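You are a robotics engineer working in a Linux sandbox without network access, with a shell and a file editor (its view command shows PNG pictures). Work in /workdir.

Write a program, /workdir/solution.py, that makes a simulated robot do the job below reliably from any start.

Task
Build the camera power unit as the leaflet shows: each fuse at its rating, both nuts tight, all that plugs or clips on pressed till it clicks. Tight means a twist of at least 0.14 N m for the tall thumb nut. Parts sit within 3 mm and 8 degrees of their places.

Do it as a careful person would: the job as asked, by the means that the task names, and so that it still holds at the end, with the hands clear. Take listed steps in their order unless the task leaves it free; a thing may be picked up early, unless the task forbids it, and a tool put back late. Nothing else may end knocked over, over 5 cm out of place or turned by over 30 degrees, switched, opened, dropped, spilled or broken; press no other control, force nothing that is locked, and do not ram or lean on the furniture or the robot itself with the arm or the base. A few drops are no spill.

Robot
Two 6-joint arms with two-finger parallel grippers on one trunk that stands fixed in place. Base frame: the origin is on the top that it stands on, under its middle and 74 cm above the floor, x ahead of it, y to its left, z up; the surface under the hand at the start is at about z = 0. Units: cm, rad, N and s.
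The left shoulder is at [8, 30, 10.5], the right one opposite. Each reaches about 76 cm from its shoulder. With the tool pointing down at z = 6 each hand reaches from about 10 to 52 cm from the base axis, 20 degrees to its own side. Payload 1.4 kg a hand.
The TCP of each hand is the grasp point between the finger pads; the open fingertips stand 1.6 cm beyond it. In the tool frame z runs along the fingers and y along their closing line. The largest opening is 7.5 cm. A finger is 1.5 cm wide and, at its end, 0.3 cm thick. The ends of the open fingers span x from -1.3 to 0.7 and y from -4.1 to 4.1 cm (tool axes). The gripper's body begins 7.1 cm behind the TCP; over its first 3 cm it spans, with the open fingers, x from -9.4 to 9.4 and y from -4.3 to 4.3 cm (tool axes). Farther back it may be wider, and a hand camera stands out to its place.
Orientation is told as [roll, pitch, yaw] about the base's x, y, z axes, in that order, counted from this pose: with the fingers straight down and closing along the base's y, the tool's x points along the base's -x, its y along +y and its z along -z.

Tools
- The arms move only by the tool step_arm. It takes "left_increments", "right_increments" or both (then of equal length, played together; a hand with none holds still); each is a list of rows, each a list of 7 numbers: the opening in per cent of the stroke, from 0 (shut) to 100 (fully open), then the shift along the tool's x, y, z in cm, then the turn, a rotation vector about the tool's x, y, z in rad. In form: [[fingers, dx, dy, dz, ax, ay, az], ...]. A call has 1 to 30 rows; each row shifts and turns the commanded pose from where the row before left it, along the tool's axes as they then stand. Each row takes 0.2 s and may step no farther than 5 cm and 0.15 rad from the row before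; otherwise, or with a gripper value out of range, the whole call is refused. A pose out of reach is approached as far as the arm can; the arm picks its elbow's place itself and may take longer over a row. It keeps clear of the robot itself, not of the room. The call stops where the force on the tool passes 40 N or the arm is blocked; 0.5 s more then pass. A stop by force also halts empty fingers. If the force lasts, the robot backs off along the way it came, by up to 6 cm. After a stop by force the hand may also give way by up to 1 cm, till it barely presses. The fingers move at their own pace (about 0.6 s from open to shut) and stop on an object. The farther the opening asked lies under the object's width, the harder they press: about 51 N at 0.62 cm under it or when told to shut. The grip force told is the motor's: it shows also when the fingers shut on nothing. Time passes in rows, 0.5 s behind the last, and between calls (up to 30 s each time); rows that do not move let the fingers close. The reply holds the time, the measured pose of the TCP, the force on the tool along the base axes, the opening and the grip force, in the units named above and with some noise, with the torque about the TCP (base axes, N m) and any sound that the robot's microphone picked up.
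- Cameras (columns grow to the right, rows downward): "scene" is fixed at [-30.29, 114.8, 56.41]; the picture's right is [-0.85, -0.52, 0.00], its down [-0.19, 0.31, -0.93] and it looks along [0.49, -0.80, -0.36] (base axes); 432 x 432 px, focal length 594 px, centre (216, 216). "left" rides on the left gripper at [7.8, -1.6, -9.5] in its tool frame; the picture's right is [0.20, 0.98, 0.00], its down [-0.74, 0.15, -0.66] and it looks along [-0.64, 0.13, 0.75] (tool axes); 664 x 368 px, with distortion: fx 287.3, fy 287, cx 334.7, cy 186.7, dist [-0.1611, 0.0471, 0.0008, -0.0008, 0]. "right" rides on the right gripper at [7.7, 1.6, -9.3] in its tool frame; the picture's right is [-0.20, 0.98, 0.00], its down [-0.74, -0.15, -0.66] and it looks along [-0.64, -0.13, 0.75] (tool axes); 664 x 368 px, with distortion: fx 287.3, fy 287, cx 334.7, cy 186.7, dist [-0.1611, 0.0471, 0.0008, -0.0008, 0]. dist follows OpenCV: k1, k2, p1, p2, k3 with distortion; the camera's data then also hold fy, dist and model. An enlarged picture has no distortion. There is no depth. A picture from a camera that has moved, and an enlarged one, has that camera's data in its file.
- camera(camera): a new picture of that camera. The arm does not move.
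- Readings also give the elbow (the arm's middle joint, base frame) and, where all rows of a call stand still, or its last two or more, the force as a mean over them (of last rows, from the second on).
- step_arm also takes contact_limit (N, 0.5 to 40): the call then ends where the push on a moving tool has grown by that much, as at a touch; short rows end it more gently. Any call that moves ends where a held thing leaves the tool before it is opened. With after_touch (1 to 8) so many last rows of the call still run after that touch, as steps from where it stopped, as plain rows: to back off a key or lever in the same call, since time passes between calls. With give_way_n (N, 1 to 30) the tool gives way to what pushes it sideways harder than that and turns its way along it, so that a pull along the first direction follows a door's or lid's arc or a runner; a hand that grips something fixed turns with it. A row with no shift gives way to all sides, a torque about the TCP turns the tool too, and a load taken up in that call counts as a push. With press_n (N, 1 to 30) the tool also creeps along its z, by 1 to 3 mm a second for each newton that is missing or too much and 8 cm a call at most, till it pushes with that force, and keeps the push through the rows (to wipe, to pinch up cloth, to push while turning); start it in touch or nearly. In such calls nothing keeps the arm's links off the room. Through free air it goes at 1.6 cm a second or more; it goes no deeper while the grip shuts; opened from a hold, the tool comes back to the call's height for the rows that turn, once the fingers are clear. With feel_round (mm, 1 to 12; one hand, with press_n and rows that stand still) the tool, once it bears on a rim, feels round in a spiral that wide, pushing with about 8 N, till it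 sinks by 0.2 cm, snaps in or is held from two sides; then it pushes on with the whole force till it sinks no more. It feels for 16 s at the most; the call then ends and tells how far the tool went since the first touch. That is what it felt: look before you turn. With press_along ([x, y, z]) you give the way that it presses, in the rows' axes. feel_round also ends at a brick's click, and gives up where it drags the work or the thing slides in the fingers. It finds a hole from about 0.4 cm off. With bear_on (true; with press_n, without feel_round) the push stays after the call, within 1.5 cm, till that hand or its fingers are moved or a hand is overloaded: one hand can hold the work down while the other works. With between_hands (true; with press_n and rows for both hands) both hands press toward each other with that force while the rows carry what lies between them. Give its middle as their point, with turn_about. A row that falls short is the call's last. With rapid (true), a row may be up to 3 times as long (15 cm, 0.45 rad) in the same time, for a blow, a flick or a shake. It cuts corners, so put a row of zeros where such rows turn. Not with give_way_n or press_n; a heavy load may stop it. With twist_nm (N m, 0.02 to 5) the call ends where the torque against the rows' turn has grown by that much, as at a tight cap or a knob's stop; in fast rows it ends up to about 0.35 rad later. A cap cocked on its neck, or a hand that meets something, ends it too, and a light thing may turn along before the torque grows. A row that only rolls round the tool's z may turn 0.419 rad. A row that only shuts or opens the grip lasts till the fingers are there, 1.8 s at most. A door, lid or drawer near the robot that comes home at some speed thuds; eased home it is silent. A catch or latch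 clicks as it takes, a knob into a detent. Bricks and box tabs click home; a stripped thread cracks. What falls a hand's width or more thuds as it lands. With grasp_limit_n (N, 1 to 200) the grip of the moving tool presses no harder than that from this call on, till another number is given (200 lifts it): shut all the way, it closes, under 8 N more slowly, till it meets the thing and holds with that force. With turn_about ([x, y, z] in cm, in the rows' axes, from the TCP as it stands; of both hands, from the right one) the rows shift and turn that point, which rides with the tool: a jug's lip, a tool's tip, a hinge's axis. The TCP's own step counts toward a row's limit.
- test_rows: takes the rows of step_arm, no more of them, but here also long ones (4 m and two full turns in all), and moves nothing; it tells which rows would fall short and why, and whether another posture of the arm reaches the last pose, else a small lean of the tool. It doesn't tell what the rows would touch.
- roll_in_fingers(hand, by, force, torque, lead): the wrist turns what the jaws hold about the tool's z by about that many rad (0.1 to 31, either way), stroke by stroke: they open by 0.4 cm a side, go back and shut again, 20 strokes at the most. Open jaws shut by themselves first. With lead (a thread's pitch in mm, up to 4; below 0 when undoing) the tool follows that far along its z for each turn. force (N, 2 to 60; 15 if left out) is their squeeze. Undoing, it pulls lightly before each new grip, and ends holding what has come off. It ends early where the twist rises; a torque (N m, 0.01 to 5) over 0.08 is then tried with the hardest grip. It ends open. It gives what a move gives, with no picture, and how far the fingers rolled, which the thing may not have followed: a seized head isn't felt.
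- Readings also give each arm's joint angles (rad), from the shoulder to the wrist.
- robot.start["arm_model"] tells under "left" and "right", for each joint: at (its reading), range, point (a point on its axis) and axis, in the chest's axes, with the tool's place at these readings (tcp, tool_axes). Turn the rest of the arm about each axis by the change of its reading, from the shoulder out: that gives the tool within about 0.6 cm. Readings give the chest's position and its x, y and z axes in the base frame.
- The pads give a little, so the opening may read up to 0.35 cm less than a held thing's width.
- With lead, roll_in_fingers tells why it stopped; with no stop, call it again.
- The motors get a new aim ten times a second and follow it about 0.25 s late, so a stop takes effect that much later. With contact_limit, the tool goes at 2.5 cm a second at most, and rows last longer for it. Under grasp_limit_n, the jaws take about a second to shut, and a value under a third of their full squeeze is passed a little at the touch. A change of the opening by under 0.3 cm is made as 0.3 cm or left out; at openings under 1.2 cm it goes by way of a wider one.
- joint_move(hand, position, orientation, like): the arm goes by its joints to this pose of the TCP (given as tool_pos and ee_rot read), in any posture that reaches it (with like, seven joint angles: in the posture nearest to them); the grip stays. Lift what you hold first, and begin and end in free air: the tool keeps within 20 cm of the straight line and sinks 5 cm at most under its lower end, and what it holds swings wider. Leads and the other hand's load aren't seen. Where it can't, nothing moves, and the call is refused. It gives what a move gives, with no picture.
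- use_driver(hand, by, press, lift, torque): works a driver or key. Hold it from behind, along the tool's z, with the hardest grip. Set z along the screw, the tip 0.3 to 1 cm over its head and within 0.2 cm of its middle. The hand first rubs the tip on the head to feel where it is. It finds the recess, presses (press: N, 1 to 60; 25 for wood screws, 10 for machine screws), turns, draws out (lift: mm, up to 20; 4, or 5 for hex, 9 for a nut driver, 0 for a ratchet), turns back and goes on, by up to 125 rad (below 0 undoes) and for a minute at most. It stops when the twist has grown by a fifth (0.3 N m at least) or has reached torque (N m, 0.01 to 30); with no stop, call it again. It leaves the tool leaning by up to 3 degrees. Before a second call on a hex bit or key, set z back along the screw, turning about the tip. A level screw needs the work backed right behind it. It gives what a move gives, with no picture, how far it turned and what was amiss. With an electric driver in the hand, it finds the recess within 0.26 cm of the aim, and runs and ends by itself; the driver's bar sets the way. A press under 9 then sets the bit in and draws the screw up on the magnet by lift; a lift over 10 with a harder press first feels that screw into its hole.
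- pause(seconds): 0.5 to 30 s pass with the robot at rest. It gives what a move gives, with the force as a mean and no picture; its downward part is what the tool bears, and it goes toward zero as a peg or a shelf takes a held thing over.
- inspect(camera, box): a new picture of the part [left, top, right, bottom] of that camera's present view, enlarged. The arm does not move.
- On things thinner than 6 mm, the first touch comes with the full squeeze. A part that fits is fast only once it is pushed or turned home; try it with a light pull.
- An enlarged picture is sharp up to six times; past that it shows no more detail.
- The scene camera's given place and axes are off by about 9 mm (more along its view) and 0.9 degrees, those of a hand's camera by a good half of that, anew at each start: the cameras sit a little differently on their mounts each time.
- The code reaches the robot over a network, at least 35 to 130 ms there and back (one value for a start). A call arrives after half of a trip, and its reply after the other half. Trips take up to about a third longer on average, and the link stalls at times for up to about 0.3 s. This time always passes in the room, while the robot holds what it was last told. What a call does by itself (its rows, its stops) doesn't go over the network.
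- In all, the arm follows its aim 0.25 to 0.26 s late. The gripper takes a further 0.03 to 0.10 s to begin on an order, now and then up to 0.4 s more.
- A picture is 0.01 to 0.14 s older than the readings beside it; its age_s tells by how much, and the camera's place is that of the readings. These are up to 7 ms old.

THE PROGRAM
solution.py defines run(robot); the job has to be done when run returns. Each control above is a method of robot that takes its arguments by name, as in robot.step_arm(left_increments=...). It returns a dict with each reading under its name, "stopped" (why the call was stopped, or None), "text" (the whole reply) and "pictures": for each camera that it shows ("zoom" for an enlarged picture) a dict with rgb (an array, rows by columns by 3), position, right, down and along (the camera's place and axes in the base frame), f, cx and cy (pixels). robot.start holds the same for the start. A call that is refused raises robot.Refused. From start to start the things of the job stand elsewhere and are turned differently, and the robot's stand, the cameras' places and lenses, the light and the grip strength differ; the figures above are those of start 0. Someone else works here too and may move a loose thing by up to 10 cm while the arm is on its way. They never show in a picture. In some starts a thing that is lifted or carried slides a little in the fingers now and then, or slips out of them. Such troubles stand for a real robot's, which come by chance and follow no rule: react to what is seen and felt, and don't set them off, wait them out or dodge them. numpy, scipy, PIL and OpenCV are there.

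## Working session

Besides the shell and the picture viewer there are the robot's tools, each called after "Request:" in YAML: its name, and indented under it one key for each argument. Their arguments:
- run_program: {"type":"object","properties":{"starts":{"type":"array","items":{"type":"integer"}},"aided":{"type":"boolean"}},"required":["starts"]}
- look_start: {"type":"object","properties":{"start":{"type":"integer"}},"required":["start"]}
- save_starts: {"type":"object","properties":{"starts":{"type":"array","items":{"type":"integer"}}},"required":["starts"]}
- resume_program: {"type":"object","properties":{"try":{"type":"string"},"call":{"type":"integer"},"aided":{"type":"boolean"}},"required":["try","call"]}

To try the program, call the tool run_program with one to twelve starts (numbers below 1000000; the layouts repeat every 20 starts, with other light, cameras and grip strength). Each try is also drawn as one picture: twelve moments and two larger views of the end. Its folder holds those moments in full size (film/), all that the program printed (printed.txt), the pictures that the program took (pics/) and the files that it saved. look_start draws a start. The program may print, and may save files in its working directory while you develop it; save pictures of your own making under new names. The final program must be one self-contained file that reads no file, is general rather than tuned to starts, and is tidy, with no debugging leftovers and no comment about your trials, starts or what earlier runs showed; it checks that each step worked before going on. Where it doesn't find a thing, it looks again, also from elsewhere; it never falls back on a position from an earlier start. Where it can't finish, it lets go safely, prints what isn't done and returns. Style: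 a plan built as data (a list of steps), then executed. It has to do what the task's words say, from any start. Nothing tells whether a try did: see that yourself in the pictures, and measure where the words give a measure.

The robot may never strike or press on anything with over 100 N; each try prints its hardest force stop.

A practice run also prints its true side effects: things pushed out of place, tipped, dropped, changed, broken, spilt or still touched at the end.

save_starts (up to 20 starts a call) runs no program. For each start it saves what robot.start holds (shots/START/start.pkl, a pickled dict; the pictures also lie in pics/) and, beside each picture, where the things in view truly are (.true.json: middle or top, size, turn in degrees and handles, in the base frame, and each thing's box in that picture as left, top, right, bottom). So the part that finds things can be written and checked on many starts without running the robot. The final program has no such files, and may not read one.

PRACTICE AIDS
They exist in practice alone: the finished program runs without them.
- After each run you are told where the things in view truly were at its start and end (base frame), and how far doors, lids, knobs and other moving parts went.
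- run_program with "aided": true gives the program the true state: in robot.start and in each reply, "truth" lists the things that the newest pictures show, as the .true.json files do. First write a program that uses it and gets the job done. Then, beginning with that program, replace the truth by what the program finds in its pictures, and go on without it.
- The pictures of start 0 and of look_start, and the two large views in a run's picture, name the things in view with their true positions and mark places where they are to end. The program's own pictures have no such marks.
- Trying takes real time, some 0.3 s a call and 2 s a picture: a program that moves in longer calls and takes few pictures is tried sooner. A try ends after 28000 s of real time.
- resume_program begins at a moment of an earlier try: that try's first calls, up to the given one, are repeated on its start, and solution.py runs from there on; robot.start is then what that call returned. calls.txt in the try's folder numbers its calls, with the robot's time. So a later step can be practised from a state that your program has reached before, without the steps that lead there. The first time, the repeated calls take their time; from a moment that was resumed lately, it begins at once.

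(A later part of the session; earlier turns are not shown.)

```bash
cd /workdir/dev; sed -n '1010,1520p' tidy.py | cut -c1-220
```

```text
            self.spread = np.linalg.inv(slope @ slope.T + np.diag(self.DOUBT ** -2.0))
            self.errors = self.errors - self.spread @ (slope @ misfit + self.errors / self.DOUBT ** 2)


STIFFNESS = np.array([80, 80, 80, 10, 10, 10]) * 100.0  # of the joints, in N cm per rad
RUN_UP = np.array([0.016, 0.022, 0.028, 0.024, 0.024, 0.024])  # rad that take up the friction and play of the joints
MOST_LAG = 11.5  # cm that the tool may trail its aim before the arm counts as blocked
UPPER_LINK, FORE_LINK, WRIST_LINK = (Body([prism(WHITE, rect(w, w), -3.5, length + 3.5)])
                                     for w, length in ((8, UPPER_ARM), (8, FOREARM), (8, WRIST)))


class Arm:
    """One arm with its hand and camera. Poses are true ones, in the frame of the bench."""

    def __init__(self, robot, scene, side):
        self.robot, self.scene, self.side, self.other = robot, scene, side, None
        start = robot.start
        model = start["arm_model"][side]
        self.foot = shift(np.array(start["chest position"]) + np.array(model["point"][0]) * (1, 1, 0))
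        ranges = np.array(model["range"])[[0, 1, 3, 4, 5, 6]] - np.array([0, 0, 0, 0, math.pi / 2, 0])[:, None]
        ranges[0], ranges[2, 0] = (-2.3, 2.3), FOREARM_BEND + 0.2
        self.low, self.high = ranges.T
        self.opening, self.load, self.drift, self.gain, self.barred = 100.0, None, EYE, 1.0, []
        self.take(start)
        self.aim, self.lead = forward(self.q)[0], np.zeros(6)
        self.lens = {key: start["pictures"][side][key] for key in ("f", "fy", "cx", "cy", "dist")}
        mount = inv(self.foot @ self.aim) @ camera_pose(start["pictures"][side])
        self.linkage = Linkage(shift(-31, -3, 0) @ self.foot, mount)
        slopes = np.stack(np.meshgrid(np.arange(-60, 60), np.arange(-30, 30), [40]), -1).reshape(-1, 3) / 40
        past_hand = np.isinf(hand(STROKE, False).cast(mount[:3, 3], unit(slopes) @ mount[:3, :3].T)[0])
        past_hand &= (np.abs(slopes[:, 0]) < 1.28) & (np.abs(slopes[:, 1]) < 0.68)
        self.window = cv2.erode(np.uint8(past_hand).reshape(60, 120), np.ones((7, 7))) > 0
        pixels = start["pictures"][side]["rgb"].reshape(-1, 3) + 1.0
        self.white = np.median(unit(pixels[pixels.min(1) > np.percentile(pixels.min(1), 80)]), 0)

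    # ---- state

    def take(self, reply):
        read = pose(tool_turn(*reply[self.side + "_ee_rot"]), reply[self.side + "_tool_pos"])
        self.q, self.gap = backward(inv(self.foot) @ read), reply[self.side + "_finger_gap"]
        self.reply = reply

    def ask(self, control, **arguments):
        reply = getattr(self.robot, control)(**arguments)
        self.scene.listen(reply["text"], self)
        return reply

    @property
    def tool(self):
        return self.drift @ self.linkage.tools(self.q)

    @property
    def camera(self):
        return self.drift @ self.linkage.shape(self.q)[0]

    @property
    def point(self):
        """The point that matters, in the tool's frame: the foot of the load, or else the fingertips."""
        return self.load.at[:3, 3] if self.load else FINGERTIP

    @property
    def twist(self):
        """The torque against a clockwise turn about the vertical."""
        return self.reply[self.side + "_ft_torque"][2]

    def hand_solid(self, with_camera=True):
        return hand(round(max(self.gap, 0), 1), with_camera), self.tool

    def solids(self):
        joints = self.linkage.shape(self.q)[1]
        links = [(link, pose(turn_onto(Z, unit(b - a)), a))
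                 for link, a, b in zip((UPPER_LINK, FORE_LINK, WRIST_LINK), joints[1:], joints[2:])]
        return [self.hand_solid(), *links, *self.carried()]

    def carried(self):
        return [(self.load.part.body, self.tool @ self.load.at)] if self.load else []

    # ---- where it can be

    def reaches(self, q, margin=0.06):
        return ((q > self.low + margin) & (q < self.high - margin)).all(-1)

    def posture(self, tool, margin=0.03):
        """Joint angles for a tool pose; where a joint's range ends, the tool leans about its point instead."""
        q = self.linkage.joints(tool)
        for _ in range(0 if self.reaches(q, margin) else 4):
            near = self.linkage.tools(np.clip(q, self.low + margin, self.high - margin))
            q = self.linkage.joints(shift(apply(tool, self.point) - apply(near, self.point)) @ near)
        return np.clip(q, self.low + margin, self.high - margin)

    def link_points(self, joints):
        share = np.linspace(0.2, 1, 5)[:, None]
        return np.concatenate([joints[:, None, 2] * (1 - share) + joints[:, None, 3] * share, joints[:, None, 4]], 1)

    def clear_of_itself(self, cameras, joints):
        """Whether the hand keeps away from the upper arm, the column under the shoulder, and where the robot has barred it."""
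        hull = carried(cameras @ inv(self.linkage.mount), HAND_HULL) - joints[:, None, 1]
        way, column = unit(joints[:, None, 2] - joints[:, None, 1]), hull + joints[:, None, 1] - joints[:, None, 0]
        from_arm = np.linalg.norm(hull - np.clip((hull * way).sum(2, keepdims=True), 0, UPPER_ARM) * way, axis=2)
        from_column = np.linalg.norm(column - np.minimum(column[..., 2:], 0) * Z, axis=2)
        clear = ((from_arm > 6.3) & (from_column > 9.3)).all(1)
        for camera, places in self.barred:
            clear &= np.linalg.norm(cameras[:, :3, 3] - camera[:3, 3], axis=1) + np.linalg.norm(joints[:, 4] - places[4], axis=1) > 8
        return clear

    def free(self, q, room=2.0, ease=7, headroom=1.0, gap=None):
        """For many joint angles: whether the arm and its load are clear of everything, by margins up to the level ease."""
        ok, relief = self.reaches(q, 0.02), self.scene.relief()
        cameras, joints = self.linkage.shape(q[ok])
        points, levels = hand_points(self.gap if gap is None else gap), np.maximum(HAND_LEVELS + 2, 6)
        if self.load:
            points = np.vstack([points, apply(self.load.at, self.load.part.kind.points)])
            levels = np.r_[levels, np.full(len(points) - len(levels), 6)]
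        points, links = carried(cameras @ inv(self.linkage.mount), points), self.link_points(joints)
        points[..., 2] -= np.broadcast_to(headroom, len(q))[ok, None]
        ease = np.broadcast_to(ease, len(q))[ok]
        clear = relief.clear(points, np.minimum(levels, ease[:, None]))
        points[..., 2] += np.broadcast_to(headroom, len(q))[ok, None]
        clear &= (self.clear_of_itself(cameras, joints) | (ease < 3)) & relief.clear(links, -1) & (points[..., 2].min(1) > self.scene.unknown * (ease > 6))
        ok[ok] = self.apart(clear, points, links, room, np.minimum(ease / 6, 1))
        return ok

    def apart(self, clear, points, links, room, share):
        """Of the postures that are clear, those that also keep away from the other arm."""
        for body, at in self.other.solids():
            for some, margin in ((points[:, ::3], room), (links, room + 4)):
                if clear.any():
                    gap = body.clearance(apply(inv(at), some[clear].reshape(-1, 3)), margin)
                    clear[clear] = gap.reshape(clear.sum(), -1).min(1) >= margin - room * (1 - share[clear])
        return clear

    def stride(self, a, b):
        """Roughly how far the hand goes from one posture to another."""
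        return np.linalg.norm((b - a) * (36, 34, 34, 26, 20, 13), axis=-1)

    def route(self, goal, room):
        """Postures that lead to the goal on straight, free lines; the margins shrink toward both ends."""
        def free(q):
            near = np.minimum(self.stride(q, start), self.stride(q, goal)) / squeeze
            return self.free(q, room, np.digitize(near, (0.5, 1.2, 2, 3, 4.5, 7, 10)), np.clip(near / 4 - 0.5, 0, 2 / squeeze))

        def open_way(a, b):
            q = np.linspace(a, b, int(self.stride(a, b) / 1.2) + 3)
            return free(q[np.minimum(self.stride(q, start), self.stride(q, goal)) > 0.5 * squeeze - 0.5]).all()

        start, squeeze = np.clip(self.q, self.low + 0.03, self.high - 0.03), 1.1
        if open_way(start, goal):
            return [goal]
        for width, scatter, squeeze in ((0.2, 0, 1.1), (0.3, 0.06, 1.1), (0.4, 0.15, 1.1), (0.5, 0.3, 1.1), (0.6, 0.5, 1.1),
                                        (0.2, 0.03, 2), (0.4, 0.15, 2), (0.6, 0.5, 2), (0.3, 0.1, 4), (0.6, 0.5, 4)):
            lift = RANDOM.uniform(0, 1.5 * width, (40, 1, 1)) * (0, -1, 0, 0, 0, 0)
            share = RANDOM.uniform(0, 0.5, (40, 2, 1)) ** 2 * np.array([[2], [-2]]) + [[0], [1]]
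            vias = start + (goal - start) * share + lift + RANDOM.normal(0, scatter, (40, 1, 6))
            vias = np.clip(vias, self.low + 0.05, self.high - 0.05)
            vias = vias[free(vias.reshape(-1, 6)).reshape(-1, 2).all(1)]
            for a, b in sorted(vias, key=lambda v: self.stride(start, v[0]) + self.stride(*v) + self.stride(v[1], goal)):
                if open_way(start, a) and open_way(b, goal) and open_way(a, b):
                    return [a, b, goal]
        raise Trouble(f"no free way for the {self.side} arm")

    # ---- moving

    def follow(self, aims, pace=4.9, **options):
        """Lead the motors' aim along straight lines through these poses, pace cm a row. True if nothing stopped it."""
        chain = [self.aim]
        for aim in aims:
            step = step_between(chain[-1], aim)
            chain += list(between(chain[-1], aim, int(max(norm(step[:3]) / pace, norm(step[3:]) / min(0.08 + pace / 50, 0.148))) + 1))
        rows = [[self.opening, *map(float, step_between(a, b))] for a, b in zip(chain, chain[1:])]
        for first in range(0, len(rows), 30):
            try:
                self.take(self.ask("step_arm", **{self.side + "_increments": rows[first:first + 30]}, **options))
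            except self.robot.Refused as refusal:
                self.aim = chain[first]
                raise Trouble(f"a move was refused: {refusal}") from refusal
            if "would meet the robot" in self.reply["text"]:
                self.barred.append(self.linkage.shape(self.q))
            if self.reply["stopped"] or "out of reach" in self.reply["text"]:
                self.aim = forward(self.q)[0]
                return False
        self.aim = chain[-1]
        return True

    def travel(self, goal, room=2.0):
        """Go through free air to these joint angles."""
        postures, here = [], backward(self.aim)
        for via in self.route(goal, room):
            fine = forward(np.linspace(here, via, 12))[0]
            most = np.abs(small_steps(np.linalg.inv(fine[:-1]) @ fine[1:])).max(0) * 11
            count = int(max(norm(most[:3]) / 4.2, norm(most[3:]) / 0.135, np.abs(via - here).max() / 0.15)) + 1
            shares = np.r_[np.arange(1, count), count - np.array([0.4, 0.1, 0])] / count
            postures += list(here + (via - here) * shares[:, None])
            here = via
        self.drift = EYE
        if not self.follow(forward(np.array(postures))[0]):
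            raise Trouble(f"the {self.side} arm was stopped on its way: {self.reply['stopped']}")
        self.aim = nudged(self.aim, 0.2 * step_between(self.aim, forward(self.q)[0]))
        self.lead = backward(self.aim) - self.q
        self.lead -= np.clip(0.7 * self.lead, -0.005, 0.005)

    def travel_to(self, tool, room=2.0):
        goal = self.posture(tool)
        miss = step_between(tool, self.linkage.tools(goal))
        if norm(miss[:3]) > 1.5 or norm(miss[3:]) > 0.2:
            raise Trouble(f"the {self.side} arm does not reach there")
        self.travel(goal, room)

    def give(self, q):
        """For a newton with which the tool's point presses down: how far each joint gives, and how far the tool trails its aim."""
        read, points, axes = forward(q)
        levers = read[..., None, :3, 3] - points
        give = np.cross(axes, levers + (read[..., :3, :3] @ self.point)[..., None, :]) @ -Z / STIFFNESS
        return give, np.linalg.norm((give[..., None] * np.cross(axes, levers)).sum(-2), axis=-1)

    def strength(self, tools):
        """The most force with which the tool's point can press down."""
        q = self.linkage.joints(tools)
        give, lag = self.give(q)
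        room = np.clip(np.where(give > 0, self.high - q, q - self.low), 0.02, 0.36)
        return np.minimum((room / (np.abs(give) + 1e-9)).min(-1), MOST_LAG / lag)

    def aim_for(self, tool, force=0.0):
        """The motors' aim that holds the tool at a pose while its point presses down with a force."""
        q = self.posture(inv(self.drift) @ tool)
        return forward(np.clip(q + self.lead + force * self.give(q)[0], self.low + 0.004, self.high - 0.004))[0]

    def slide(self, *targets, pace=1.5):
        """Move the tool straight through free air, and learn by how much it trails its aim."""
        moved = self.follow([self.aim_for(target) for target in targets], pace)
        self.lead += np.clip(0.6 * (backward(self.aim) - self.q - self.lead), -0.012, 0.012)
        return moved

    def glide(self, target, way=Z, start=1.2, stop=0.0):
        """Come to a target from one side in small steps, so that the joints' friction stays the same and is made up for."""
        for left in np.linspace(start, stop, round((start - stop) / 0.3) + 1):
            moved = self.slide(shift(left * way) @ target, pace=1.5 if left == start else 0.4)
            if not moved or left < start and norm(apply(shift(left * way) @ target, self.point) - apply(self.tool, self.point)) > 0.8:
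                raise Trouble(f"the {self.side} hand met something")

    def approach(self, target):
        """Come down onto a target by a run-up in which every joint turns, each time alike, so that the next one can make up for the error."""
        aim = self.aim_for(target)
        back = backward(self.aim_for(shift(1.3 * Z) @ target)) - backward(aim)
        back = np.copysign(np.maximum(np.abs(back), RUN_UP), back + 0.003 * np.array([1, 1, 1, 1, -1, 1]))
        start = forward(np.clip(backward(aim) + back, self.low + 0.004, self.high - 0.004))[0]
        if not self.follow([start, start, *between(start, aim, 3)]):
            raise Trouble(f"the {self.side} hand met something")
        self.lead = np.clip(backward(self.aim) - self.q, self.lead - 0.04, self.lead + 0.04)

    def rise(self, by):
        self.slide(shift(by * way_out(self.tool)) @ self.tool)

    def open_to(self, gap, **options):
        self.opening = float(np.clip(gap / STROKE * 100, 0, 100))
        return self.follow([self.aim], **options)

    # ---- looking

    def vantages(self, targets, near, far, count=3000):
        """Free postures that look down on some of the targets; their cameras and which targets each one sees."""
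        rise, bearing = np.arcsin(RANDOM.uniform(0.55, 1, count)), RANDOM.uniform(0, 2 * math.pi, count)
        toward = -np.c_[np.cos(rise) * np.cos(bearing), np.cos(rise) * np.sin(bearing), np.sin(rise)]
        ray = unit(np.c_[RANDOM.uniform(-0.45, 0.45, count), RANDOM.uniform(-0.45, -0.15, count), np.ones(count)])
< truncated lines 264-269 >
...rames(toward, RANDOM.normal(size=(count, 3))) @ frames(ray, Y).transpose(0, 2, 1)
        aimed = targets[RANDOM.integers(len(targets), size=count)]
        cameras = poses(turns, aimed - toward * RANDOM.uniform(near, far, (count, 1)))
        q = self.linkage.joints(cameras @ inv(self.linkage.mount))
        keep = self.reaches(q, 0.1)
        keep[keep] = self.free(q[keep], 3.0)
        return q[keep], cameras[keep], self.sees(cameras[keep], targets)

    def sees(self, cameras, targets):
        local = carried(np.linalg.inv(cameras), targets)
        cells = np.clip(local[..., :2] / np.maximum(local[..., 2:], 1e-3) * 40 + (60, 30), 0, (119, 59)).astype(int)
        seen = self.window[cells[..., 1], cells[..., 0]] & (local[..., 2] < 34)
        camera, target = np.nonzero(seen)
        seen[seen] = self.scene.relief().in_sight(cameras[camera, :3, 3], targets[target] + 0.3 * Z)
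        return seen

    def look(self, target=None, radius=None):
        """The whole picture, or an enlarged one of a ball round the target."""
        if target is None:
            picture = self.ask("camera", camera=self.side)["pictures"][self.side]
        else:
            lens = self.lens
            matrix = np.array([[lens["f"], 0, lens["cx"]], [0, lens["fy"], lens["cy"]], [0, 0, 1]])
            local = apply(inv(self.camera), target)
            ball = local + radius * np.vstack([np.eye(3), -np.eye(3)])
            pixels = cv2.projectPoints(ball, np.zeros(3), np.zeros(3), matrix, np.array(lens["dist"], float))[0][:, 0]
            half = np.array([332, 184]) * np.clip(np.ptp(pixels, axis=0).max() / 368, 1 / 6, 1)
            middle = np.clip(pixels.mean(0), half, (664, 368) - half)
            box = [int(x) for x in np.r_[middle - half, middle + half]]
            picture = self.ask("inspect", camera=self.side, box=box)["pictures"]["zoom"]
        self.q = backward(inv(self.foot) @ camera_pose(picture) @ inv(self.linkage.given_mount))
        view = View(picture, self.camera, self.gain * self.white.mean() / self.white)
        view.arm, view.q, view.own = self, self.q, [self.hand_solid(False), *self.other.solids()]
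        self.expose(view)
        return view

    def expose(self, view):
        """Bring a view to the brightness of the models, and learn the camera's colour cast from what is grey."""
        pixels = RANDOM.uniform(0, view.size - 1, (500, 2))
        pixels = pixels[view.holds(pixels)]
        _, normal, colour, which = cast([*self.scene.ground, (SCENERY, EYE), *self.scene.solids(), *view.own, *self.carried()],
                                        view.eye, view.rays(pixels))
        seen, known = view.colours(pixels) + 1, (which >= 0) & (which < 2) & (normal[:, 2] > 0.9)
        grey = known & (np.ptp(colour, axis=1) < 6) & (colour[:, 0] > 150) & (seen.max(1) < 250)
        if grey.sum() > 40 and view.f < 1.05 * self.lens["f"]:
            tint = np.clip(np.median(seen[grey] / seen[grey].mean(1, keepdims=True), 0) ** 0.5, 0.96, 1.04)
            self.white, view.rgb = self.white * tint, view.rgb / np.float32(tint)
        if known.sum() > 20:
            gain = np.float32(np.percentile(colour[known].sum(1) / seen[known].sum(1), 40))
            self.gain, view.rgb = self.gain * math.sqrt(gain), view.rgb * gain

    def anchor(self, view):
        """Find the bench in a view, and so where its camera truly stands. True if it was found."""
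        spread, around = self.linkage.camera_spread(view.q) * 4, [(TABLE, EYE), *self.scene.solids(), *self.carried()]

        def bench():
            return max((fit([view], self.scene.bench, EYE, spread * share, around, 500) for share in (1, 0.3)), key=lambda f: f.support)

        found = bench()
        if found.support < 0.42 and not self.scene.unknown and self.scene.follow_chassis(view, around):
            found = bench()
        if found.support < 0.27 or found.count < 80:
            return False
        view.moved(inv(found.at))
        self.linkage.learn(view.q, view.at, found.spread)
        self.drift = view.at @ inv(self.linkage.shape(view.q)[0])
        self.scene.watch(view, view.own + self.carried())
        return True

    def anchor_under_load(self, expected):
        """The joints give more than they read while the tool presses: see where it is, starting from an expected pose."""
        self.drift = expected @ inv(self.linkage.tools(self.q))
        view, spread = self.look(), spread_of(EYE, (0.3, 0.3, 0.45), 0.025, apply(expected, self.point))
        around = [(TABLE, EYE), *self.scene.solids(), *self.carried()]
        found = max((fit([view], self.scene.bench, EYE, spread * share, around) for share in (1, 0.1)), key=lambda f: f.support)
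        if found.support > 0.25:
            self.drift = inv(found.at) @ self.drift

    def find_fingers(self):
        """See where the camera sits with respect to the fingers. True if they were found."""
        view = self.look(apply(self.tool, -0.5 * Z), 3.2)
        body, mount = Body(finger_pieces(self.gap, FINGER[:3])), self.linkage.mount
        view.at, view.own = mount, []
        spread = spread_of(EYE, 0.15, 0.015) + adjoint(mount) @ self.linkage.spread[18:, 18:] @ adjoint(mount).T
        found = max((fit([view], body, EYE, spread) for _ in range(4)), key=lambda f: f.support)
        if found.support > 0.3:
            self.linkage.seen_mount = inv(found.at) @ mount
        return found.support > 0.3


# ======================================================================== what is known of the scene

YAWS = np.array([rot(Z * yaw) for yaw in np.arange(36) * math.pi / 18])
LIKELY, SURE, CLEAR = 0.7, 0.95, 1.15


class Part:
    """One of the things of the job; at is None while it is lost or in a hand, and sure once it was seen from close by."""

    def __init__(self, name, kind):
        self.name, self.kind, self.body = name, kind, kind.body
        self.at, self.last_seen, self.sure, self.doubted, self.seated, self.clicked = None, None, False, False, False, False
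        self.tries, self.misses, self.presses, self.alarms, self.shunned = 0, 0, 0, 0, 0.0

    @property
    def middle(self):
        return apply(self.at, self.body.middle)


class Scene:
    """Where the things are; upset is set when a large one turns out to have moved."""

    def __init__(self, parts):
        self.parts, self.scenery, self.mistaken = parts, [(SCENERY, EYE)], []
        self.unknown, self.snapped, self.upset, self.unfastened = 7.0, False, False, None
        self.place_chassis(EYE)

    def place_chassis(self, at):
        self.chassis = at
        self.bench = Body([Piece(apply(at, p.corners), p.colour, p.solid, p.rounding) for p in CHASSIS.pieces] + BOARD.pieces)
        self.ground, self.bare = [(self.bench, EYE), (TABLE, EYE)], Relief([(self.bench, EYE)])
        self.fixed, self.reliefs = Relief(self.scenery, self.bare), {}

    def follow_chassis(self, view, around):
        """See whether the chassis has slid on the job board, and with it all that is in it. True if it has."""
        def seen(body, at, other):
            return max((fit([view], body, at, spread_of(at, (wide, wide, 0.1), (0.004, 0.004, wide / 16)), [other, *around], 500)
                        for wide in (0.25, 0.8)), key=lambda f: f.support)

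        chassis = seen(CHASSIS, self.chassis, (BOARD, EYE))
        board = seen(BOARD, EYE, (CHASSIS, chassis.at))
        step = step_between(self.chassis, inv(board.at) @ chassis.at) * (1, 1, 0, 0, 0, 1)
        if not all(f.support > 0.33 and f.count > 150 and np.diag(f.spread)[:2].max() < 0.04 ** 2 for f in (chassis, board)) \
                or norm(step * (1, 1, 1, 0, 0, 10)) < 0.3:
            return False
        for part in self.parts:
            if part.at is not None and (np.abs(apply(inv(self.chassis), part.middle)) < CHASSIS.high)[:2].all():
                part.at = nudged(self.chassis, step) @ inv(self.chassis) @ part.at
        self.place_chassis(nudged(self.chassis, step))
        self.upset = True
        return True

    def listen(self, text, arm):
        """A click tells that the part at work is home; a pop, that it or a part near the arm's fingers has come off again."""
        for sound in re.findall("snap|click|pop", " ".join(re.findall("heard.*", text))):
            self.snapped = sound != "pop"
            gaps = {part: part.body.clearance(apply(inv(part.at) @ arm.tool, FINGERTIP[None]), 30)[0]
                    for part in self.parts if sound == "pop" and part.at is not None and part.kind.fastening == "click"}
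            if min(gaps.values(), default=np.inf) < (2.5 if arm.load else 10):
                part = min(gaps, key=gaps.get)
                part.seated, part.sure, part.presses = False, False, 0

    def seat(self, part, at):
        """Take note of a part that is in its place."""
        part.at, part.sure, part.seated, part.clicked = at, True, True, part.kind.fastening == "click"
        self.snapped, self.unfastened = False, None if part.kind.fastening else part
        print(f"{part.name}: in place")

    def solids(self, without=None):
        return [(part.body, part.at) for part in self.parts if part.at is not None and part is not without]

    def relief(self, without=None, below=None):
        """The heights of all that is in the way, or of the parts on what is given as below."""
        solids, below = self.solids(without), below or self.fixed
        key = below, b"".join(at.tobytes() for _, at in solids)
        if key not in self.reliefs:
            self.reliefs = dict(list(self.reliefs.items())[-2:] + [(key, Relief(solids, below))])
        return self.reliefs[key]

    @staticmethod
    def hovering(part, at, relief):
        """How far a part at this pose is over what could bear it."""
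        points = apply(at, part.kind.points)
        points -= 0.2 * unit((points - apply(at, part.body.middle)) * (1, 1, 0) + 1e-9)
        return float((points[:, 2] - relief.height(points)).min())

    def recognise(self, part, views, place, reach, seeds=()):
        """The poses that a part near this place may have, each with its merit, the best first."""
        kind, body, relief = part.kind, part.body, self.relief(part, self.bare)
        clues = [Clues(view, body, place, reach, self.ground + self.solids(part)) for view in views]
        held = [at for at in kind.holders if norm((apply(at, body.middle) - place)[:2]) < reach + 0.5]
        tilts = TILTS[kind.lean(TILTS) < 0.15 + 2 / body.radius]
        turns = np.vstack([(YAWS[:, None] @ kind.rests).reshape(-1, 3, 3), tilts[::1 + 4 * (len(kind.alike) > 2)]])
        found = []
        for merit, at in guesses(clues, body, turns, place, reach, relief, [*held, *seeds], kind.alike):
            if not any(self.same(kind, at, other, 0.4, 0.25) for other in held):
                merit -= 0.08 * (kind.lean(at) > 0.17) + 0.15 * np.clip(abs(self.hovering(part, at, relief)) - 0.3, 0, 2)
                merit -= 0.15 * (apply(at, body.corners)[:, 2].min() > WALL_TOP)
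            merit -= 0.6 * (self.other_colour(part, at, views) or self.walled_off(apply(at, body.middle)))
            found.append((merit, at))
        return sorted(found, key=lambda f: -f[0])

    def weigh(self, part, at, views):
        """The mean merit of a pose, bettered in each view on its own, and the pose as the last view has it."""
        merits, around = [], self.ground + self.solids(part)
        for view in views:
            clues = Clues(view, part.body, apply(at, part.body.middle), 0.5, around)
            clues.soften(0.06 + 0.02 * part.body.radius)
            merit, rough = improve([clues], part.body, at, 0.12, 0.04)
            found = fit([view], part.body, rough, spread_of(rough, 0.1, 0.04, part.body.middle), around)
            merits.append(0.5 * merit + 1.6 * found.support)
        return np.mean(merits) - 0.6 * (self.other_colour(part, at, views) or self.walled_off(apply(at, part.body.middle))), found.at

    def contest(self, part, at, view):
        """How clearly the paint in a view speaks for a pose (1) or for its twin (-1)."""
        if part.kind is GUARD:
            return self.gapes(part, at, view) - self.gapes(part, at @ GUARD.twin, view)
        outline = view.project(apply(at, part.body.corners))
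        grid = np.stack(np.meshgrid(*np.linspace(outline.min(0), outline.max(0), 110).T), -1)
        pixels, others = grid.reshape(-1, 2), self.ground + self.solids(part) + view.own
        (_, _, mine, which), (_, _, twins, which_else) = (cast([(part.body, p), *others], view.eye, view.rays(pixels))
                                                          for p in (at, at @ part.kind.twin))
        shown, seen = (which == 0) & (which_else == 0) & view.holds(pixels), view.colours(pixels)
        differ = shown & (np.abs(mine - twins).sum(1) > (150 if part.kind is BUZZER else 40))
        differ = cv2.erode(np.uint8(differ).reshape(110, 110), np.ones((3, 3))).ravel() > 0
        if part.kind is BUZZER and shown.any():
            brightness = np.log(seen.sum(1) + 30)  # its pin is a mirror: of any colour, but brighter than the body
            votes = np.clip((brightness - np.median(brightness[shown])) / 0.35 - 1, -1, 1) * np.sign((mine - twins).sum(1))
            votes *= np.clip(abs(unit(view.eye - at[:3, 3]) @ at[:3, 2]) / 0.3 - 1, 0, 1)
        else:
            votes = paint_likeness(seen, mine) - paint_likeness(seen, twins)
        return votes[differ].sum() / (differ.sum() + 40)

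    def gapes(self, part, at, view):
        """Whether a view shows the guard's underside as a dark slot between bright rims (above 0) or as a plain face (below)."""
        points = apply(at, np.stack(np.meshgrid(np.linspace(-0.9, 0.9, 19), np.linspace(-5.7, 5.7, 20), [0.0]), -1)[:, :, 0])
        pixels, sight = view.project(points), points[:, 9] - view.eye
        shown = cast(self.ground + self.solids(part) + view.own, view.eye, unit(sight))[0] > np.linalg.norm(sight, axis=1)
        shown &= view.holds(pixels).all(1) & (unit(sight) @ at[:3, 2] > 0.25)
        if shown.sum() < 5:
            return 0.0
        yellow = np.maximum(view.colours(pixels)[shown] @ (1, 0, -1), 0) + 10
        depth = np.minimum(yellow[:, :7].max(1), yellow[:, -7:].max(1)) / yellow[:, 6:-6].min(1)
        return float(np.clip((np.median(depth) - 1.1) / 0.08, -0.5, 3))

    def watch(self, view, others):
        """Doubt the loose parts in whose places a view shows bare ground."""
        loose = [part for part in self.parts if part.at is not None and (part is self.unfastened or not part.seated)]
        for part in (part for part in loose if not part.doubted and part.alarms < 3):
            pixels = view.project(apply(part.at, 0.7 * part.kind.points[::len(part.kind.points) // 40 + 1] + 0.3 * part.body.middle))
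            if view.holds(pixels).mean() < 0.6 or norm(part.middle - view.eye) > 20 + 8 * part.body.radius:
                continue
            seen, rays = view.colours(pixels), view.rays(pixels)
```

```bash
cd /workdir/dev; sed -n '1520,1915p' tidy.py | cut -c1-220
```

```text
            seen, rays = view.colours(pixels), view.rays(pixels)
            _, normal, paint, which = cast([(part.body, part.at), *self.ground, *self.scenery, *self.solids(part), *others], view.eye, rays)
            _, up, bare, ground = cast(self.ground, view.eye, rays)
            shown = (which == 0) & (ground >= 0) & view.holds(pixels)
            telling = shown & (np.abs(paint - bare).sum(1) > 100)
            gone = paint_likeness(seen, bare, 0.3) * (likeness(seen, shaded(bare, up)) > likeness(seen, shaded(paint, normal)) + 0.15)
            if shown.mean() > 0.45 and gone[telling].sum() / (telling.sum() + 2) > 0.25 + 0.5 / part.body.radius:
                part.sure, part.seated, part.doubted, part.alarms = False, False, True, part.alarms + 1
                self.upset |= part.body.radius > 2

    def settled(self, part, at, eye, respin=True):
        """A pose as seen from an eye, put right where the part evidently stands in a holder or lies flat."""
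        kind, middle = part.kind, apply(at, part.body.middle)
        if len(kind.alike) > 2 and respin:
            level = np.cross(at[:3, 2], Z) if abs(at[2, 2]) < 0.98 else X
            at = at @ spin(Z * math.atan2(level @ at[:3, 1], level @ at[:3, 0]))
        up = at[:3, :3] @ kind.ups[np.argmax(kind.ups @ at[2, :3])]
        if up[2] > 0.997:
            at = shift(middle) @ pose(turn_onto(up, Z)) @ shift(-middle) @ at
        sight, relief = (eye - middle) / max(eye[2] - middle[2], 1), self.relief(part, self.bare)
        tried = [shift(up * sight) @ at for up in sorted(np.arange(-0.8, 0.81, 0.1) / norm(sight), key=abs)]
        for other in tried:
            over = [other[2, 3] - holder[2, 3] for holder in kind.holders if self.same(kind, other, holder, 0.4, 0.3)]
            over = over[0] if over else self.hovering(part, other, relief)
            if abs(over) < 0.11:
                return shift(-over * sight) @ other
        return at

    @staticmethod
    def other_colour(part, at, views):
        """Whether a fuse at this pose has the colour of another rating."""
        if part.kind not in FUSES.values():
            return False
        points = apply(at, spiral(40) * (0.1, 0.8, 0.45) + 0.62 * Z)
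        seen = np.vstack([view.colours(view.project(points)) for view in views])
        return part.kind is not max(FUSES.values(), key=lambda kind: paint_likeness(seen, kind.paint).mean() * (np.ptp(kind.paint) + 30))

    @staticmethod
    def same(kind, a, b, along, about):
        """Whether two poses of a part differ by no more than that, as far as its shape tells."""
        turns = np.einsum("kij,ij->k", (a @ kind.alike)[:, :3, :3], b[:3, :3])
        slack = about + (math.pi / 24 if len(kind.alike) > 2 else 0)
        return turns.max() > 1 + 2 * math.cos(slack) and norm(apply(a, kind.body.middle) - apply(b, kind.body.middle)) < along

    def oddities(self, view):
        """At half a view's size: its pixels and colours, where it should show the ground, and how odd that looks."""
        pixels = np.stack(np.meshgrid(*(np.arange(0, n - 1, 2) + 0.5 for n in view.size)), -1)
        shape, seen, rays = pixels.shape[:2], view.colours(pixels, 0.6), view.rays(pixels.reshape(-1, 2))
        reach, normal, colour, which = cast(self.ground + self.scenery + view.own, view.eye, rays)
        ground = ((which >= 0) & (which < 2) & view.holds(pixels.reshape(-1, 2))).reshape(shape)
        look = np.float32(np.c_[colour / 60, normal, np.log(np.minimum(reach, 99)) * 5]).reshape(*shape, -1)
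        plain = grown(cv2.morphologyEx(look, cv2.MORPH_GRADIENT, np.ones((3, 3))).max(2), 1) < 0.4
        change = np.linalg.norm(cv2.morphologyEx(seen, cv2.MORPH_GRADIENT, np.ones((3, 3))), axis=2) / (30 + np.linalg.norm(seen, axis=2))
        odd = np.maximum(1 - as_expected(seen, colour.reshape(seen.shape), normal.reshape(seen.shape)), np.clip(change / 0.15 - 0.6, 0, 0.7) * plain)
        return np.float16(pixels.reshape(-1, 2)), np.float16(seen), grown(~ground, 2) == 0, np.float16(odd)

    def walled_off(self, places):
        """Whether places are in something tall, or in the gap between the job board and the leaflet."""
        return (self.fixed.height(places) > 8) | (places[..., 0] > BOARD.high[0]) & (np.abs(places[..., 1]) < LEAFLET_WIDTH / 2)

    @staticmethod
    def remoteness(places):
        """From 0 on the job board to 1 well away from it."""
        return np.clip(np.maximum(BOARD.low - places, places - BOARD.high)[..., :2].max(-1) / 10, 0, 1)

    def candidates(self, part, views, count):
        """Places where the views agree on something of a part's paint that is not known yet."""
        cell, body = 0.3, part.body
        grid = np.stack(np.meshgrid(np.arange(-31, 23, cell), np.arange(-48, 48, cell), [0.0]), -1)[:, :, 0]
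        ground = cv2.erode(self.bare.height(grid), np.ones((7, 7)))
        within = (self.fixed.height(grid, 5) < self.bare.height(grid, 5) + 0.5) & ((((grid[..., :2] - (-4, 0)) / (27, 48)) ** 4).sum(2) < 1)
        within &= ~self.walled_off(grid)
        levels = [z for z in (0.4, 0.9, 1.6, 2.6, 4.6) if 0.65 * np.min(body.high - body.low) < z < np.ptp(body.corners[:, 2]) + 0.8]
        grid = np.array([grid + (ground + z)[..., None] * Z for z in levels]).reshape(-1, *grid.shape[1:])
        total, weight = np.zeros(grid.shape[:2]), np.full(grid.shape[:2], 0.7)
        for view in views:
            pixels, seen, shown, odd = view.oddities = view.oddities or self.oddities(view)
            shown = shown & (grown(cast(self.solids(), view.eye, view.rays(pixels))[3].reshape(shown.shape) >= 0, 1) == 0)
            pixels = np.float32(view.project(grid) / 2 - 0.25)
            shown = cv2.remap(np.uint8(shown), pixels, None, cv2.INTER_NEAREST) * (np.linalg.norm(grid - view.eye, axis=2) < 45)
            total += shown * cv2.remap(np.float32(paint_likeness(np.float32(seen), part.kind.paint) * odd) ** 0.5, pixels, None, cv2.INTER_LINEAR)
            weight += shown
        scores = ((total / weight) ** 3).reshape(len(levels), *ground.shape) * within * (1 - 0.6 * self.remoteness(grid[:len(ground)]))
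        score = cv2.GaussianBlur(np.float32(scores.max(0)), (0, 0), 0.45 * body.radius / cell)
        grid = grid[:len(score)]
        for place in (place for kind, place in self.mistaken if kind is part.kind):
            score[np.linalg.norm((grid - place)[..., :2], axis=2) < 0.3 + body.radius] *= 0.25
        peaks = (score == grown(score, int(0.7 * body.radius / cell))) & (score > max(0.1 * score.max(), 0.002))
        return grid[peaks][np.argsort(-score[peaks])[:count]]

    def vacant_holders(self, part):
        return [at for at in part.kind.holders
                if all(body.clearance(apply(inv(other) @ at, part.kind.points)).min() > 0 for body, other in self.solids(part))]

    def best_views(self, views, place, radius, count=3):
        """Those of the views that show a place best."""
        ball, rated = place + 0.7 * radius * spiral(16) * (1, 1, 0.3), []
        for view in views:
            reach = cast(self.scenery + view.own + self.ground[:1], view.eye, unit(ball - view.eye))[0]
            shown = view.holds(view.project(ball)) & (reach > norm(place - view.eye) - radius - 0.5)
            if shown.mean() > 0.55:
                rated.append((shown.mean() ** 2 * view.f / norm(place - view.eye), view))
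        return [view for _, view in sorted(rated, key=lambda r: -r[0])[:count]]

    def suspects(self, part, views, count):
        """The poses that some views suggest for a lost part, each with its merit, the best first."""
        places, found = list(self.candidates(part, views, count)), []
        places[1:1] = [place for place in (apply(at, part.body.middle) for at in self.vacant_holders(part) if at[0, 0] > 0)
                       if sum(kind is part.kind and norm(place - other) < 0.6 for kind, other in self.mistaken) < 2]
        for place in places:
            best = self.best_views(views, place, part.body.radius, 2)
            if best and max([merit for merit, _ in found], default=0) < CLEAR:
                merit, at = self.recognise(part, best, place, 0.4 + 0.55 * part.body.radius)[0]
                middle = apply(at, part.body.middle)
                merit -= 0.3 * (norm((middle - place)[:2]) > 0.5 + 0.65 * part.body.radius) + 0.15 * self.remoteness(middle)
                merit -= 0.15 * sum(kind is part.kind and norm((middle - other)[:2]) < part.body.radius for kind, other in self.mistaken)
                found.append((merit, at))
        return sorted(found, key=lambda f: -f[0])


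# ======================================================================== grasps, and chains of them

HANDOVER_COST, HANDOVER_ROOM, ELBOW_SPARE = 3.0, 0.4, np.array([0, 0, 0.28, 0, 0, 0])
HOVER, NUT_WIDTH, STROKE_STEP, TO_CAMERA = 2.5, 2.2, math.pi / 24, unit([7.8, 0, -10.5])
PAD = np.array([(x, 0, z) for z in np.arange(-1.1, 1.6, 0.09) for x in np.arange(-2.5, 1, 0.09)
                if np.interp(z, (-1.16, 1.6), (-2.5, -0.53)) < x < np.interp(z, (-1.16, 1.6), (0.9, 0.7))])


class Grasps:
    """The ways to hold a kind of part: tool poses in its frame, each with its width and a cost for a poor hold."""

    def __init__(self, kind):
        found = [self.on_faces(kind, *grip) for grip in kind.grips]
        self.tools, self.widths, self.costs = (np.concatenate(x) for x in zip(*found))
        self.costs += 30 * np.maximum(self.tools[:, 2, :3] @ TO_CAMERA - 0.85, 0) * (kind.fastening == "thread")

    @staticmethod
    def on_faces(kind, low, high, axis):
        centre, half, closing = (low + high) / 2, (high - low) / 2, np.eye(3)[axis]
        tools = []
        for sign, bearing in itertools.product((1, -1), np.arange(48) * math.pi / 24):
            z = rot(closing * bearing) @ np.roll(closing, 1)
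            turn = np.c_[np.cross(sign * closing, z), sign * closing, z]
            wide, _, deep = half @ np.abs(turn)
            aside = np.linspace(-0.7, 0.7, 5) * min(wide, 1.2) if wide < 4 else np.linspace(-4.5, 4.5, 7)
            aside = np.r_[aside, -wide - 0.25, wide + 0.1] if wide < 1.2 and axis < 2 else aside
            depths = np.arange(0.35, min(2 * deep + 0.3, 3.4), 0.11 + 0.06 * min(deep, 3)) - deep
            tools += [pose(turn, centre + turn @ (x, 0, depth - 1.6)) for x in aside for depth in depths]
        tools, width = np.array(tools), 2 * half[axis]
        touch = np.vstack([(np.abs(carried(some, PAD) - centre) <= half).all(2) for some in np.array_split(tools, 40)])
        moments = np.vstack([some @ np.c_[PAD, (PAD ** 2).sum(1)] for some in np.array_split(touch, 40)]) / (touch.sum(1)[:, None] + 1e-6)
        radius = np.sqrt(np.maximum(moments[:, 3] - (moments[:, :3] ** 2).sum(1), 0))
        middle = (tools[:, :3, :3] @ moments[:, :3, None])[..., 0] + tools[:, :3, 3]
        lever = np.linalg.norm((middle - kind.body.middle * Z)[:, :2], axis=1)
        costs = 0.35 / np.maximum(radius, 0.05) + 0.5 * lever / (0.5 + kind.body.radius / 2)
        keep = radius > 0.17
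        hand_at_work = np.vstack([hand_points(width + 0.6), Body(finger_pieces(width + 0.6, FINGER[:2])).outline(0.2)])
        for i in np.array_split(np.flatnonzero(keep), keep.sum() // 60 + 1):
            keep[i] = kind.body.clearance(carried(tools[i], hand_at_work).reshape(-1, 3), 0.3).reshape(len(i), -1).min(1) > 0.15
        return tools[keep], np.full(keep.sum(), width), costs[keep]


grasps = functools.lru_cache(None)(Grasps)


def open_gap(width, room):
    """How far the fingers stand apart round a part: with little (0), enough (1) or ample (2) room."""
    return min(width + (0.6, 1.1, 2.0)[room], STROKE)


def way_out(tools):
    """The steepest direction in which the open fingers slide off a part."""
    closing = tools[..., :3, 1]
    return unit(Z - closing * closing[..., 2:])


def fitting(relief, tools, points, levels):
    """For each of many tool poses, whether these points of the hand keep clear."""
    tools, points, fits = np.float32(tools), np.float32(points), np.ones(len(tools), bool)
    for share in (slice(0, None, 16), slice(2, None, 4), slice(None)):
        for some in np.array_split(np.flatnonzero(fits), fits.sum() * len(points[share]) // 60000 + 1):
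            fits[some] = relief.clear(carried(tools[some], points[share]), levels[share])
    return fits


def strain(arm, tools, widths, relief, taking, rise, watched=None):
    """A cost for each tool pose at a part: high where the arm or the hand has little room, or its camera a poor view of
    the watched place; infinite where it cannot be."""
    costs, steep = np.full(len(tools), np.inf), tools[:, 2, :3] @ TO_CAMERA
    i = np.flatnonzero((tools[:, 2, 2] < -0.3) & (np.abs(tools[:, 2, 1]) < 0.75))
    for width in np.unique(widths[i]):
        some = i[widths[i] == width]
        some = some[fitting(relief, tools[some], hand_points(open_gap(width, 0))[::12], HAND_LEVELS[::12])]
        over = tools[some].copy()
        over[:, :3, 3] += rise * way_out(over)
        q = arm.linkage.joints(np.array([tools[some], over]))
        spare = np.minimum(q - arm.low - ELBOW_SPARE, arm.high - q).min((0, 2))
        some, q, spare = some[spare > 0.05], q[0, spare > 0.05], spare[spare > 0.05]
        fits = fitting(relief, tools[some], hand_points(open_gap(width, 0)), HAND_LEVELS)
        fits[fits] = relief.clear(carried(tools[some[fits]], hand_points(width)[HAND_LEVELS < 2]), 0)
        some, spare, (cameras, joints) = some[fits], spare[fits], arm.linkage.shape(q[fits])
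        cost = 0.05 / spare + 1.5 * np.maximum(1.25 - q[fits, 2], 0) + 0.5 * (1 + tools[some, 2, 2]) + 1.5 * np.maximum(0.45 - steep[some], 0)
        if watched is not None:
            cost += 3.0 * ~relief.in_sight(cameras[:, :3, 3] + taking * HOVER * Z, watched)
        fits = relief.clear(arm.link_points(joints), -1) & arm.clear_of_itself(cameras, joints)
        some = some[fits]
        costs[some] = cost[fits]
        for more, cramped in enumerate((0.85, 0.24, 0.12) if taking else (0.9, 0.4, 0.2), not taking):
            fits = fitting(relief, tools[some], hand_points(open_gap(width, int(taking))), HAND_LEVELS + more)
            costs[some[~fits]] += cramped
            some = some[fits]
    return costs


class Stop:
    """A pose where a part is taken or let go, with the cost of each grasp there for each arm.

    From a pose that is tipped about an axis, the part falls onto the stop that is given as then.
    """

    def __init__(self, arms, part, at, taking=True, sunk=False, risk=0.0, then=None, axis=None):
        kind, ways = part.kind, grasps(part.kind)
        self.at, self.choices, self.sunk, self.risk, self.then, self.costs, self.turns = at, at @ kind.alike, sunk, risk, then or self, {}, {}
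        tools, widths = (self.choices[:, None] @ ways.tools).reshape(-1, 4, 4), np.tile(ways.widths, len(kind.alike))
        some = np.flatnonzero(np.abs(tools[:, :3, 1] @ axis) > 0.9) if then else slice(None)
        relief, watched = arms[0].scene.relief(part), apply(at, part.body.middle)
        watched[2] = max(relief.height(watched, 4) + 0.2, watched[2] * taking)
        for arm in arms:
            costs = np.full((len(kind.alike), len(ways.tools)), np.inf)
            costs.ravel()[some] = strain(arm, tools[some], widths[some], relief, taking, max(HOVER, sunk * kind.entry + 1), watched)
            fits = np.flatnonzero(np.isfinite(costs) * (sunk and not taking and kind.fastening == "click"))
            costs.ravel()[fits] += (0.3 + 1.4 * kind.rest) * self.handicap(arm, tools[fits])
            self.costs[arm], self.turns[arm] = costs.min(0), costs.argmin(0)

    @staticmethod
    def handicap(arm, tools):
        """A cost for tool poses in which the arm cannot push a plug home, or sees it too flatly or steeply."""
        steep = tools[:, 2, :3] @ TO_CAMERA
        return 0.3 * np.maximum(28 - arm.strength(tools), 0) + 8 * np.maximum(0.55 - steep, 0) + 15 * np.maximum(steep - 0.86, 0)

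    def pose(self, arm, grasp):
        return self.choices[self.turns[arm][grasp]]

    def tipped(self, part):
        """The stops at which the part stands on one of its edges and falls onto this one."""
        corners = apply(self.at, part.body.corners)
        for axis in (sign * axis for axis in self.at[:3, :3].T for sign in (1, -1) if abs(axis[2]) < 0.1):
            turn = spin(axis * min(0.4, 0.6 * math.atan2(np.ptp(corners @ np.cross(axis, Z)), np.ptp(corners[:, 2]))))
            edge = corners[apply(turn, corners)[:, 2].argmin()]
            yield Stop(list(self.costs), part, shift(edge) @ turn @ shift(-edge) @ self.at, False, risk=0.8, then=self, axis=axis)


class Hold:
    """One leg of a part's way: the arm, the part's pose in its hand, the poses where it takes it and lets it go, and how it then falls."""

    def __init__(self, arm, part, grasp, start, goal, sunk=False, falls=EYE, turn=EYE):
        ways = grasps(part.kind)
        self.arm, self.part, self.start, self.goal, self.sunk, self.falls = arm, part, start @ inv(turn), goal, sunk, falls
        self.at, self.width, self.support = inv(turn @ ways.tools[grasp]), ways.widths[grasp], 0.0
        self.similar = np.einsum("kij,ij->k", ways.tools[:, :3, :3], ways.tools[grasp, :3, :3]) > 2.85


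def awkwardness(arm, places):
    """How far places are from the distance at which an arm works best."""
    return np.abs(np.linalg.norm((places - arm.linkage.foot[:3, 3])[:, :2], axis=1) - 27)


def spots(arms, part, near):
    """Free, flat places to put a part down on its way: one for each arm and one for both."""
    relief, reach = arms[0].scene.relief(part), part.body.radius + 0.7
    grid = np.stack(np.meshgrid(np.arange(-19, 15.0), np.arange(-34, 35.0), [0.0]), -1).reshape(-1, 3)
    around = np.array([r * spin(Z * a)[:3, 0] for r in np.arange(0, reach + 0.3, 0.3) for a in np.arange(24) * math.pi / 12])
    heights = relief.height(grid[:, None] + around)
    grid[:, 2] = heights[:, 0]
    grid = grid[(np.ptp(heights, axis=1) < 0.05) & (grid[:, 2] < BOARD_TOP + 0.1)]
    clutter = sum(np.minimum(relief.height(grid, level) - grid[:, 2], 5) for level in (-2, -1))
    off = [awkwardness(arm, grid) for arm in arms]
    return [grid[np.argmin(clutter + 0.3 * o + 0.04 * np.linalg.norm(grid - near, axis=1))] for o in (*off, np.max(off, 0))]


def lying_poses(part, place, yaws):
    """The poses in which a part lies steadily at a place."""
    turns = (yaws @ part.kind.rests[:part.kind.steady, None]).reshape(-1, 3, 3)
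    found = [pose(turn, place) @ shift(-part.body.middle) for turn in turns]
    return [shift(Z * (place[2] - apply(at, part.body.corners)[:, 2].min())) @ at for at in found]


def lying_stops(arms, part):
    yaws = YAWS[::3] if len(part.kind.alike) == 1 else YAWS[:18:3]
    return [Stop(near, part, at) for place, near in zip(spots(arms, part, part.middle), ([arms[0]], [arms[1]], arms))
            for at in lying_poses(part, place, yaws)]


def askew(arms, part):
    """A part's pose and, if it lies far off, the poses into which the fingers tip it when they reach for it from nearer by."""
    way = min(((part.middle - arm.linkage.foot[:3, 3]) * (1, 1, 0) for arm in arms), key=norm)
    top = part.middle * (1, 1, 0) + Z * max(apply(part.at, part.body.corners)[:, 2].max() - 1, part.middle[2])
    return [shift(top) @ spin(angle * np.cross(unit(way), Z)) @ shift(-top) @ part.at
            for angle in (0, 0.15, 0.3, 0.45)[:4 if norm(way) > 38 else 1]]


def plan_holds(arms, part, seat):
    """The cheapest chain of holds that brings a part to its seat, or else a hold that lays it elsewhere; empty if it can't be taken."""
    ways = grasps(part.kind)
    for first in (Stop(arms, part, at) for at in askew(arms, part)):
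        if any(np.isfinite(costs).any() for costs in first.costs.values()):
            break
    else:
        return []
    chains, last = {first: (0.0, [])}, Stop(arms, part, seat, taking=False, sunk=True)

    def extend(stops):
        """Add one more hold to the chains; gives the cost of the best one that ends in the seat."""
        for arm in arms:
            known = [stop for stop in chains if arm in stop.costs and stop is not last]
            table = np.array([chains[stop][0] + stop.costs[arm] for stop in known])
            taken = table.min(0) + ways.costs + part.shunned + 1
            for stop in (stop for stop in stops + [last] if arm in stop.costs):
                total = taken + stop.costs[arm] + stop.risk
                grasp = total.argmin()
                if total[grasp] < chains.get(stop.then, (np.inf,))[0]:
                    source = known[table[:, grasp].argmin()]
                    hold = Hold(arm, part, grasp, source.pose(arm, grasp), stop.pose(arm, grasp), stop.sunk, stop.then.at @ inv(stop.at))
                    chains[stop.then] = total[grasp], chains[source][1] + [hold]
        return chains.get(last, (np.inf,))[0]

    one_hold = 1.3 + ways.costs.min()
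    if extend([]) > 2 * one_hold + 0.3:
        lying = lying_stops(arms, part)
        stops = lying + [Stop(arms, part, at, sunk=True, risk=0.8) for at in arms[0].scene.vacant_holders(part)]
        if min(extend(stops) for _ in range(4)) > 3 * one_hold + 2:
            stops += [tipped for stop in lying[::2] for tipped in stop.tipped(part)]
            for _ in range(4):
                extend(stops)
    cost, holds = chains.get(last, (np.inf, []))
    risk = HANDOVER_COST * (3 if len(part.kind.alike) > 2 else 1)
    if cost > 2 * one_hold + risk:
        other_cost, others = plan_handover(arms, part, first, last)
        holds = others if other_cost + risk < cost else holds
    return holds or list(chains.values())[RANDOM.integers(len(chains))][1][:1]


def grasp_pairs(part, give_costs, take_costs):
    """Pairs of grasps that leave each other room, and the taker a view of the part; each after its cost."""
    ways = grasps(part.kind)
    give, take = (np.argsort(costs + RANDOM.uniform(0, 4, len(costs)))[:min(np.isfinite(costs).sum(), most)]
                  for costs, most in ((give_costs, 150), (take_costs, 200)))
    takers = [np.array([apply(ways.tools[b], hand_points(ways.widths[b] + more)[HAND_OUTLINE]) for b in take]) for more in (0, 1.1)]
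    for a in give if len(take) else ():
        undo, room = inv(part.kind.crosswise @ ways.tools[a]), np.full(len(take), 1.0)
        for taker_open, taker_back, giver_open, giver_back in ((0, 0, 0, 0), (1, 0, 0, 0), (1, 1.5, 0, 0), (1, 3.5, 0, 0),
                                                               (0, 0, 0.6, 0), (0, 0, 0.6, 1.5), (0, 0, 0.6, 3.5)):
            fits, giver = room > HANDOVER_ROOM, hand(round(ways.widths[a] + giver_open, 1))
            placed = apply(undo, takers[taker_open][fits] - taker_back * ways.tools[take[fits], None, :3, 2]) + giver_back * Z
            room[fits] = np.minimum(room[fits], giver.clearance(placed.reshape(-1, 3), 1.0).reshape(placed.shape[:2]).min(1))
        costs = give_costs[a] + take_costs[take] + np.where(room > HANDOVER_ROOM, 4 * (1 - room), np.inf)
        giver = hand(round(ways.widths[a], 1))
        for k in np.argsort(costs)[:min((room > HANDOVER_ROOM).sum(), 4)]:
            eye = apply(undo @ ways.tools[take[k]], 12 * TO_CAMERA - 4 * Z)
            rays = apply(undo, part.kind.points) - eye
            hidden = np.mean(giver.cast(eye, unit(rays))[0] < np.linalg.norm(rays, axis=1))
            yield costs[k] + 4 * hidden ** 2, a, take[k]


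def plan_handover(arms, part, first, last):
    """Two holds that meet in the air, crosswise on a round part, and their cost."""
    ways, relief, turn = grasps(part.kind), arms[0].scene.relief(part), part.kind.crosswise
    pairs = [(*pair, giver, taker) for giver, taker in itertools.permutations(arms)
             for pair in grasp_pairs(part, first.costs[giver] + ways.costs + part.shunned, last.costs[taker] + ways.costs)]
    for cost, a, b, giver, taker in sorted(pairs, key=lambda pair: pair[0])[:60]:
        meetings = poses(Rotation.random(4000, RANDOM).as_matrix(), RANDOM.uniform((-16, -22, 10), (2, 22, 20), (4000, 3)))
        tools = [(arm, meetings @ grip @ shift(-back * Z))
                 for arm, grip in ((giver, turn @ ways.tools[a]), (taker, ways.tools[b])) for back in (0, 5)]
        q = [arm.linkage.joints(tool) for arm, tool in tools]
        spare = np.min([np.minimum(some - arm.low - ELBOW_SPARE, arm.high - some).min(1) for (arm, _), some in zip(tools, q)], 0)
        beside = np.clip(np.maximum(CHASSIS.low - meetings[:, :3, 3], meetings[:, :3, 3] - CHASSIS.high)[:, :2].max(1), 0, 6)
        merits = np.minimum(spare, 0.4) + 0.03 * beside + 0.15 * np.min([tool[:, 2, :3] @ TO_CAMERA for _, tool in tools], 0) - 9 * (spare < 0.2)
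        for i in np.argsort(-merits)[:min((spare > 0.2).sum(), 20)]:
            links = [arm.link_points(arm.linkage.shape(some[i, None])[1])[0] for (arm, _), some in zip(tools, q)]
            points = np.vstack([apply(tool[i], hand_points(4)) for _, tool in tools])
            if points[:, 2].min() > 9 and relief.clear(points - 2 * Z, -2) and relief.clear(np.vstack(links), -1) \
                    and all(arm.clear_of_itself(*arm.linkage.shape(some[i, None]))[0] for (arm, _), some in zip(tools, q)) \
                    and np.linalg.norm(links[0][:, None] - links[2], axis=2).min() > 16:
                return cost, [Hold(giver, part, a, first.pose(giver, a), meetings[i], None, turn=turn),
                              Hold(taker, part, b, meetings[i], last.pose(taker, b), True)]
    return np.inf, []


def plan_shove(arms, part):
    """The arm, the pose of its shut fingers and their way, to shove a part to where it has more room."""
    scene, points, lengths = arms[0].scene, apply(part.at, part.kind.points), np.arange(0, 5.1, 0.25)
    under, over, shoves = scene.relief(part), scene.relief(), []
    for heading in YAWS[:, :, 0]:
        moved = points + lengths[:, None, None] * heading
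        ground = under.height(moved)
        bump = np.maximum(ground - moved[..., 2], 0).max(1)
```

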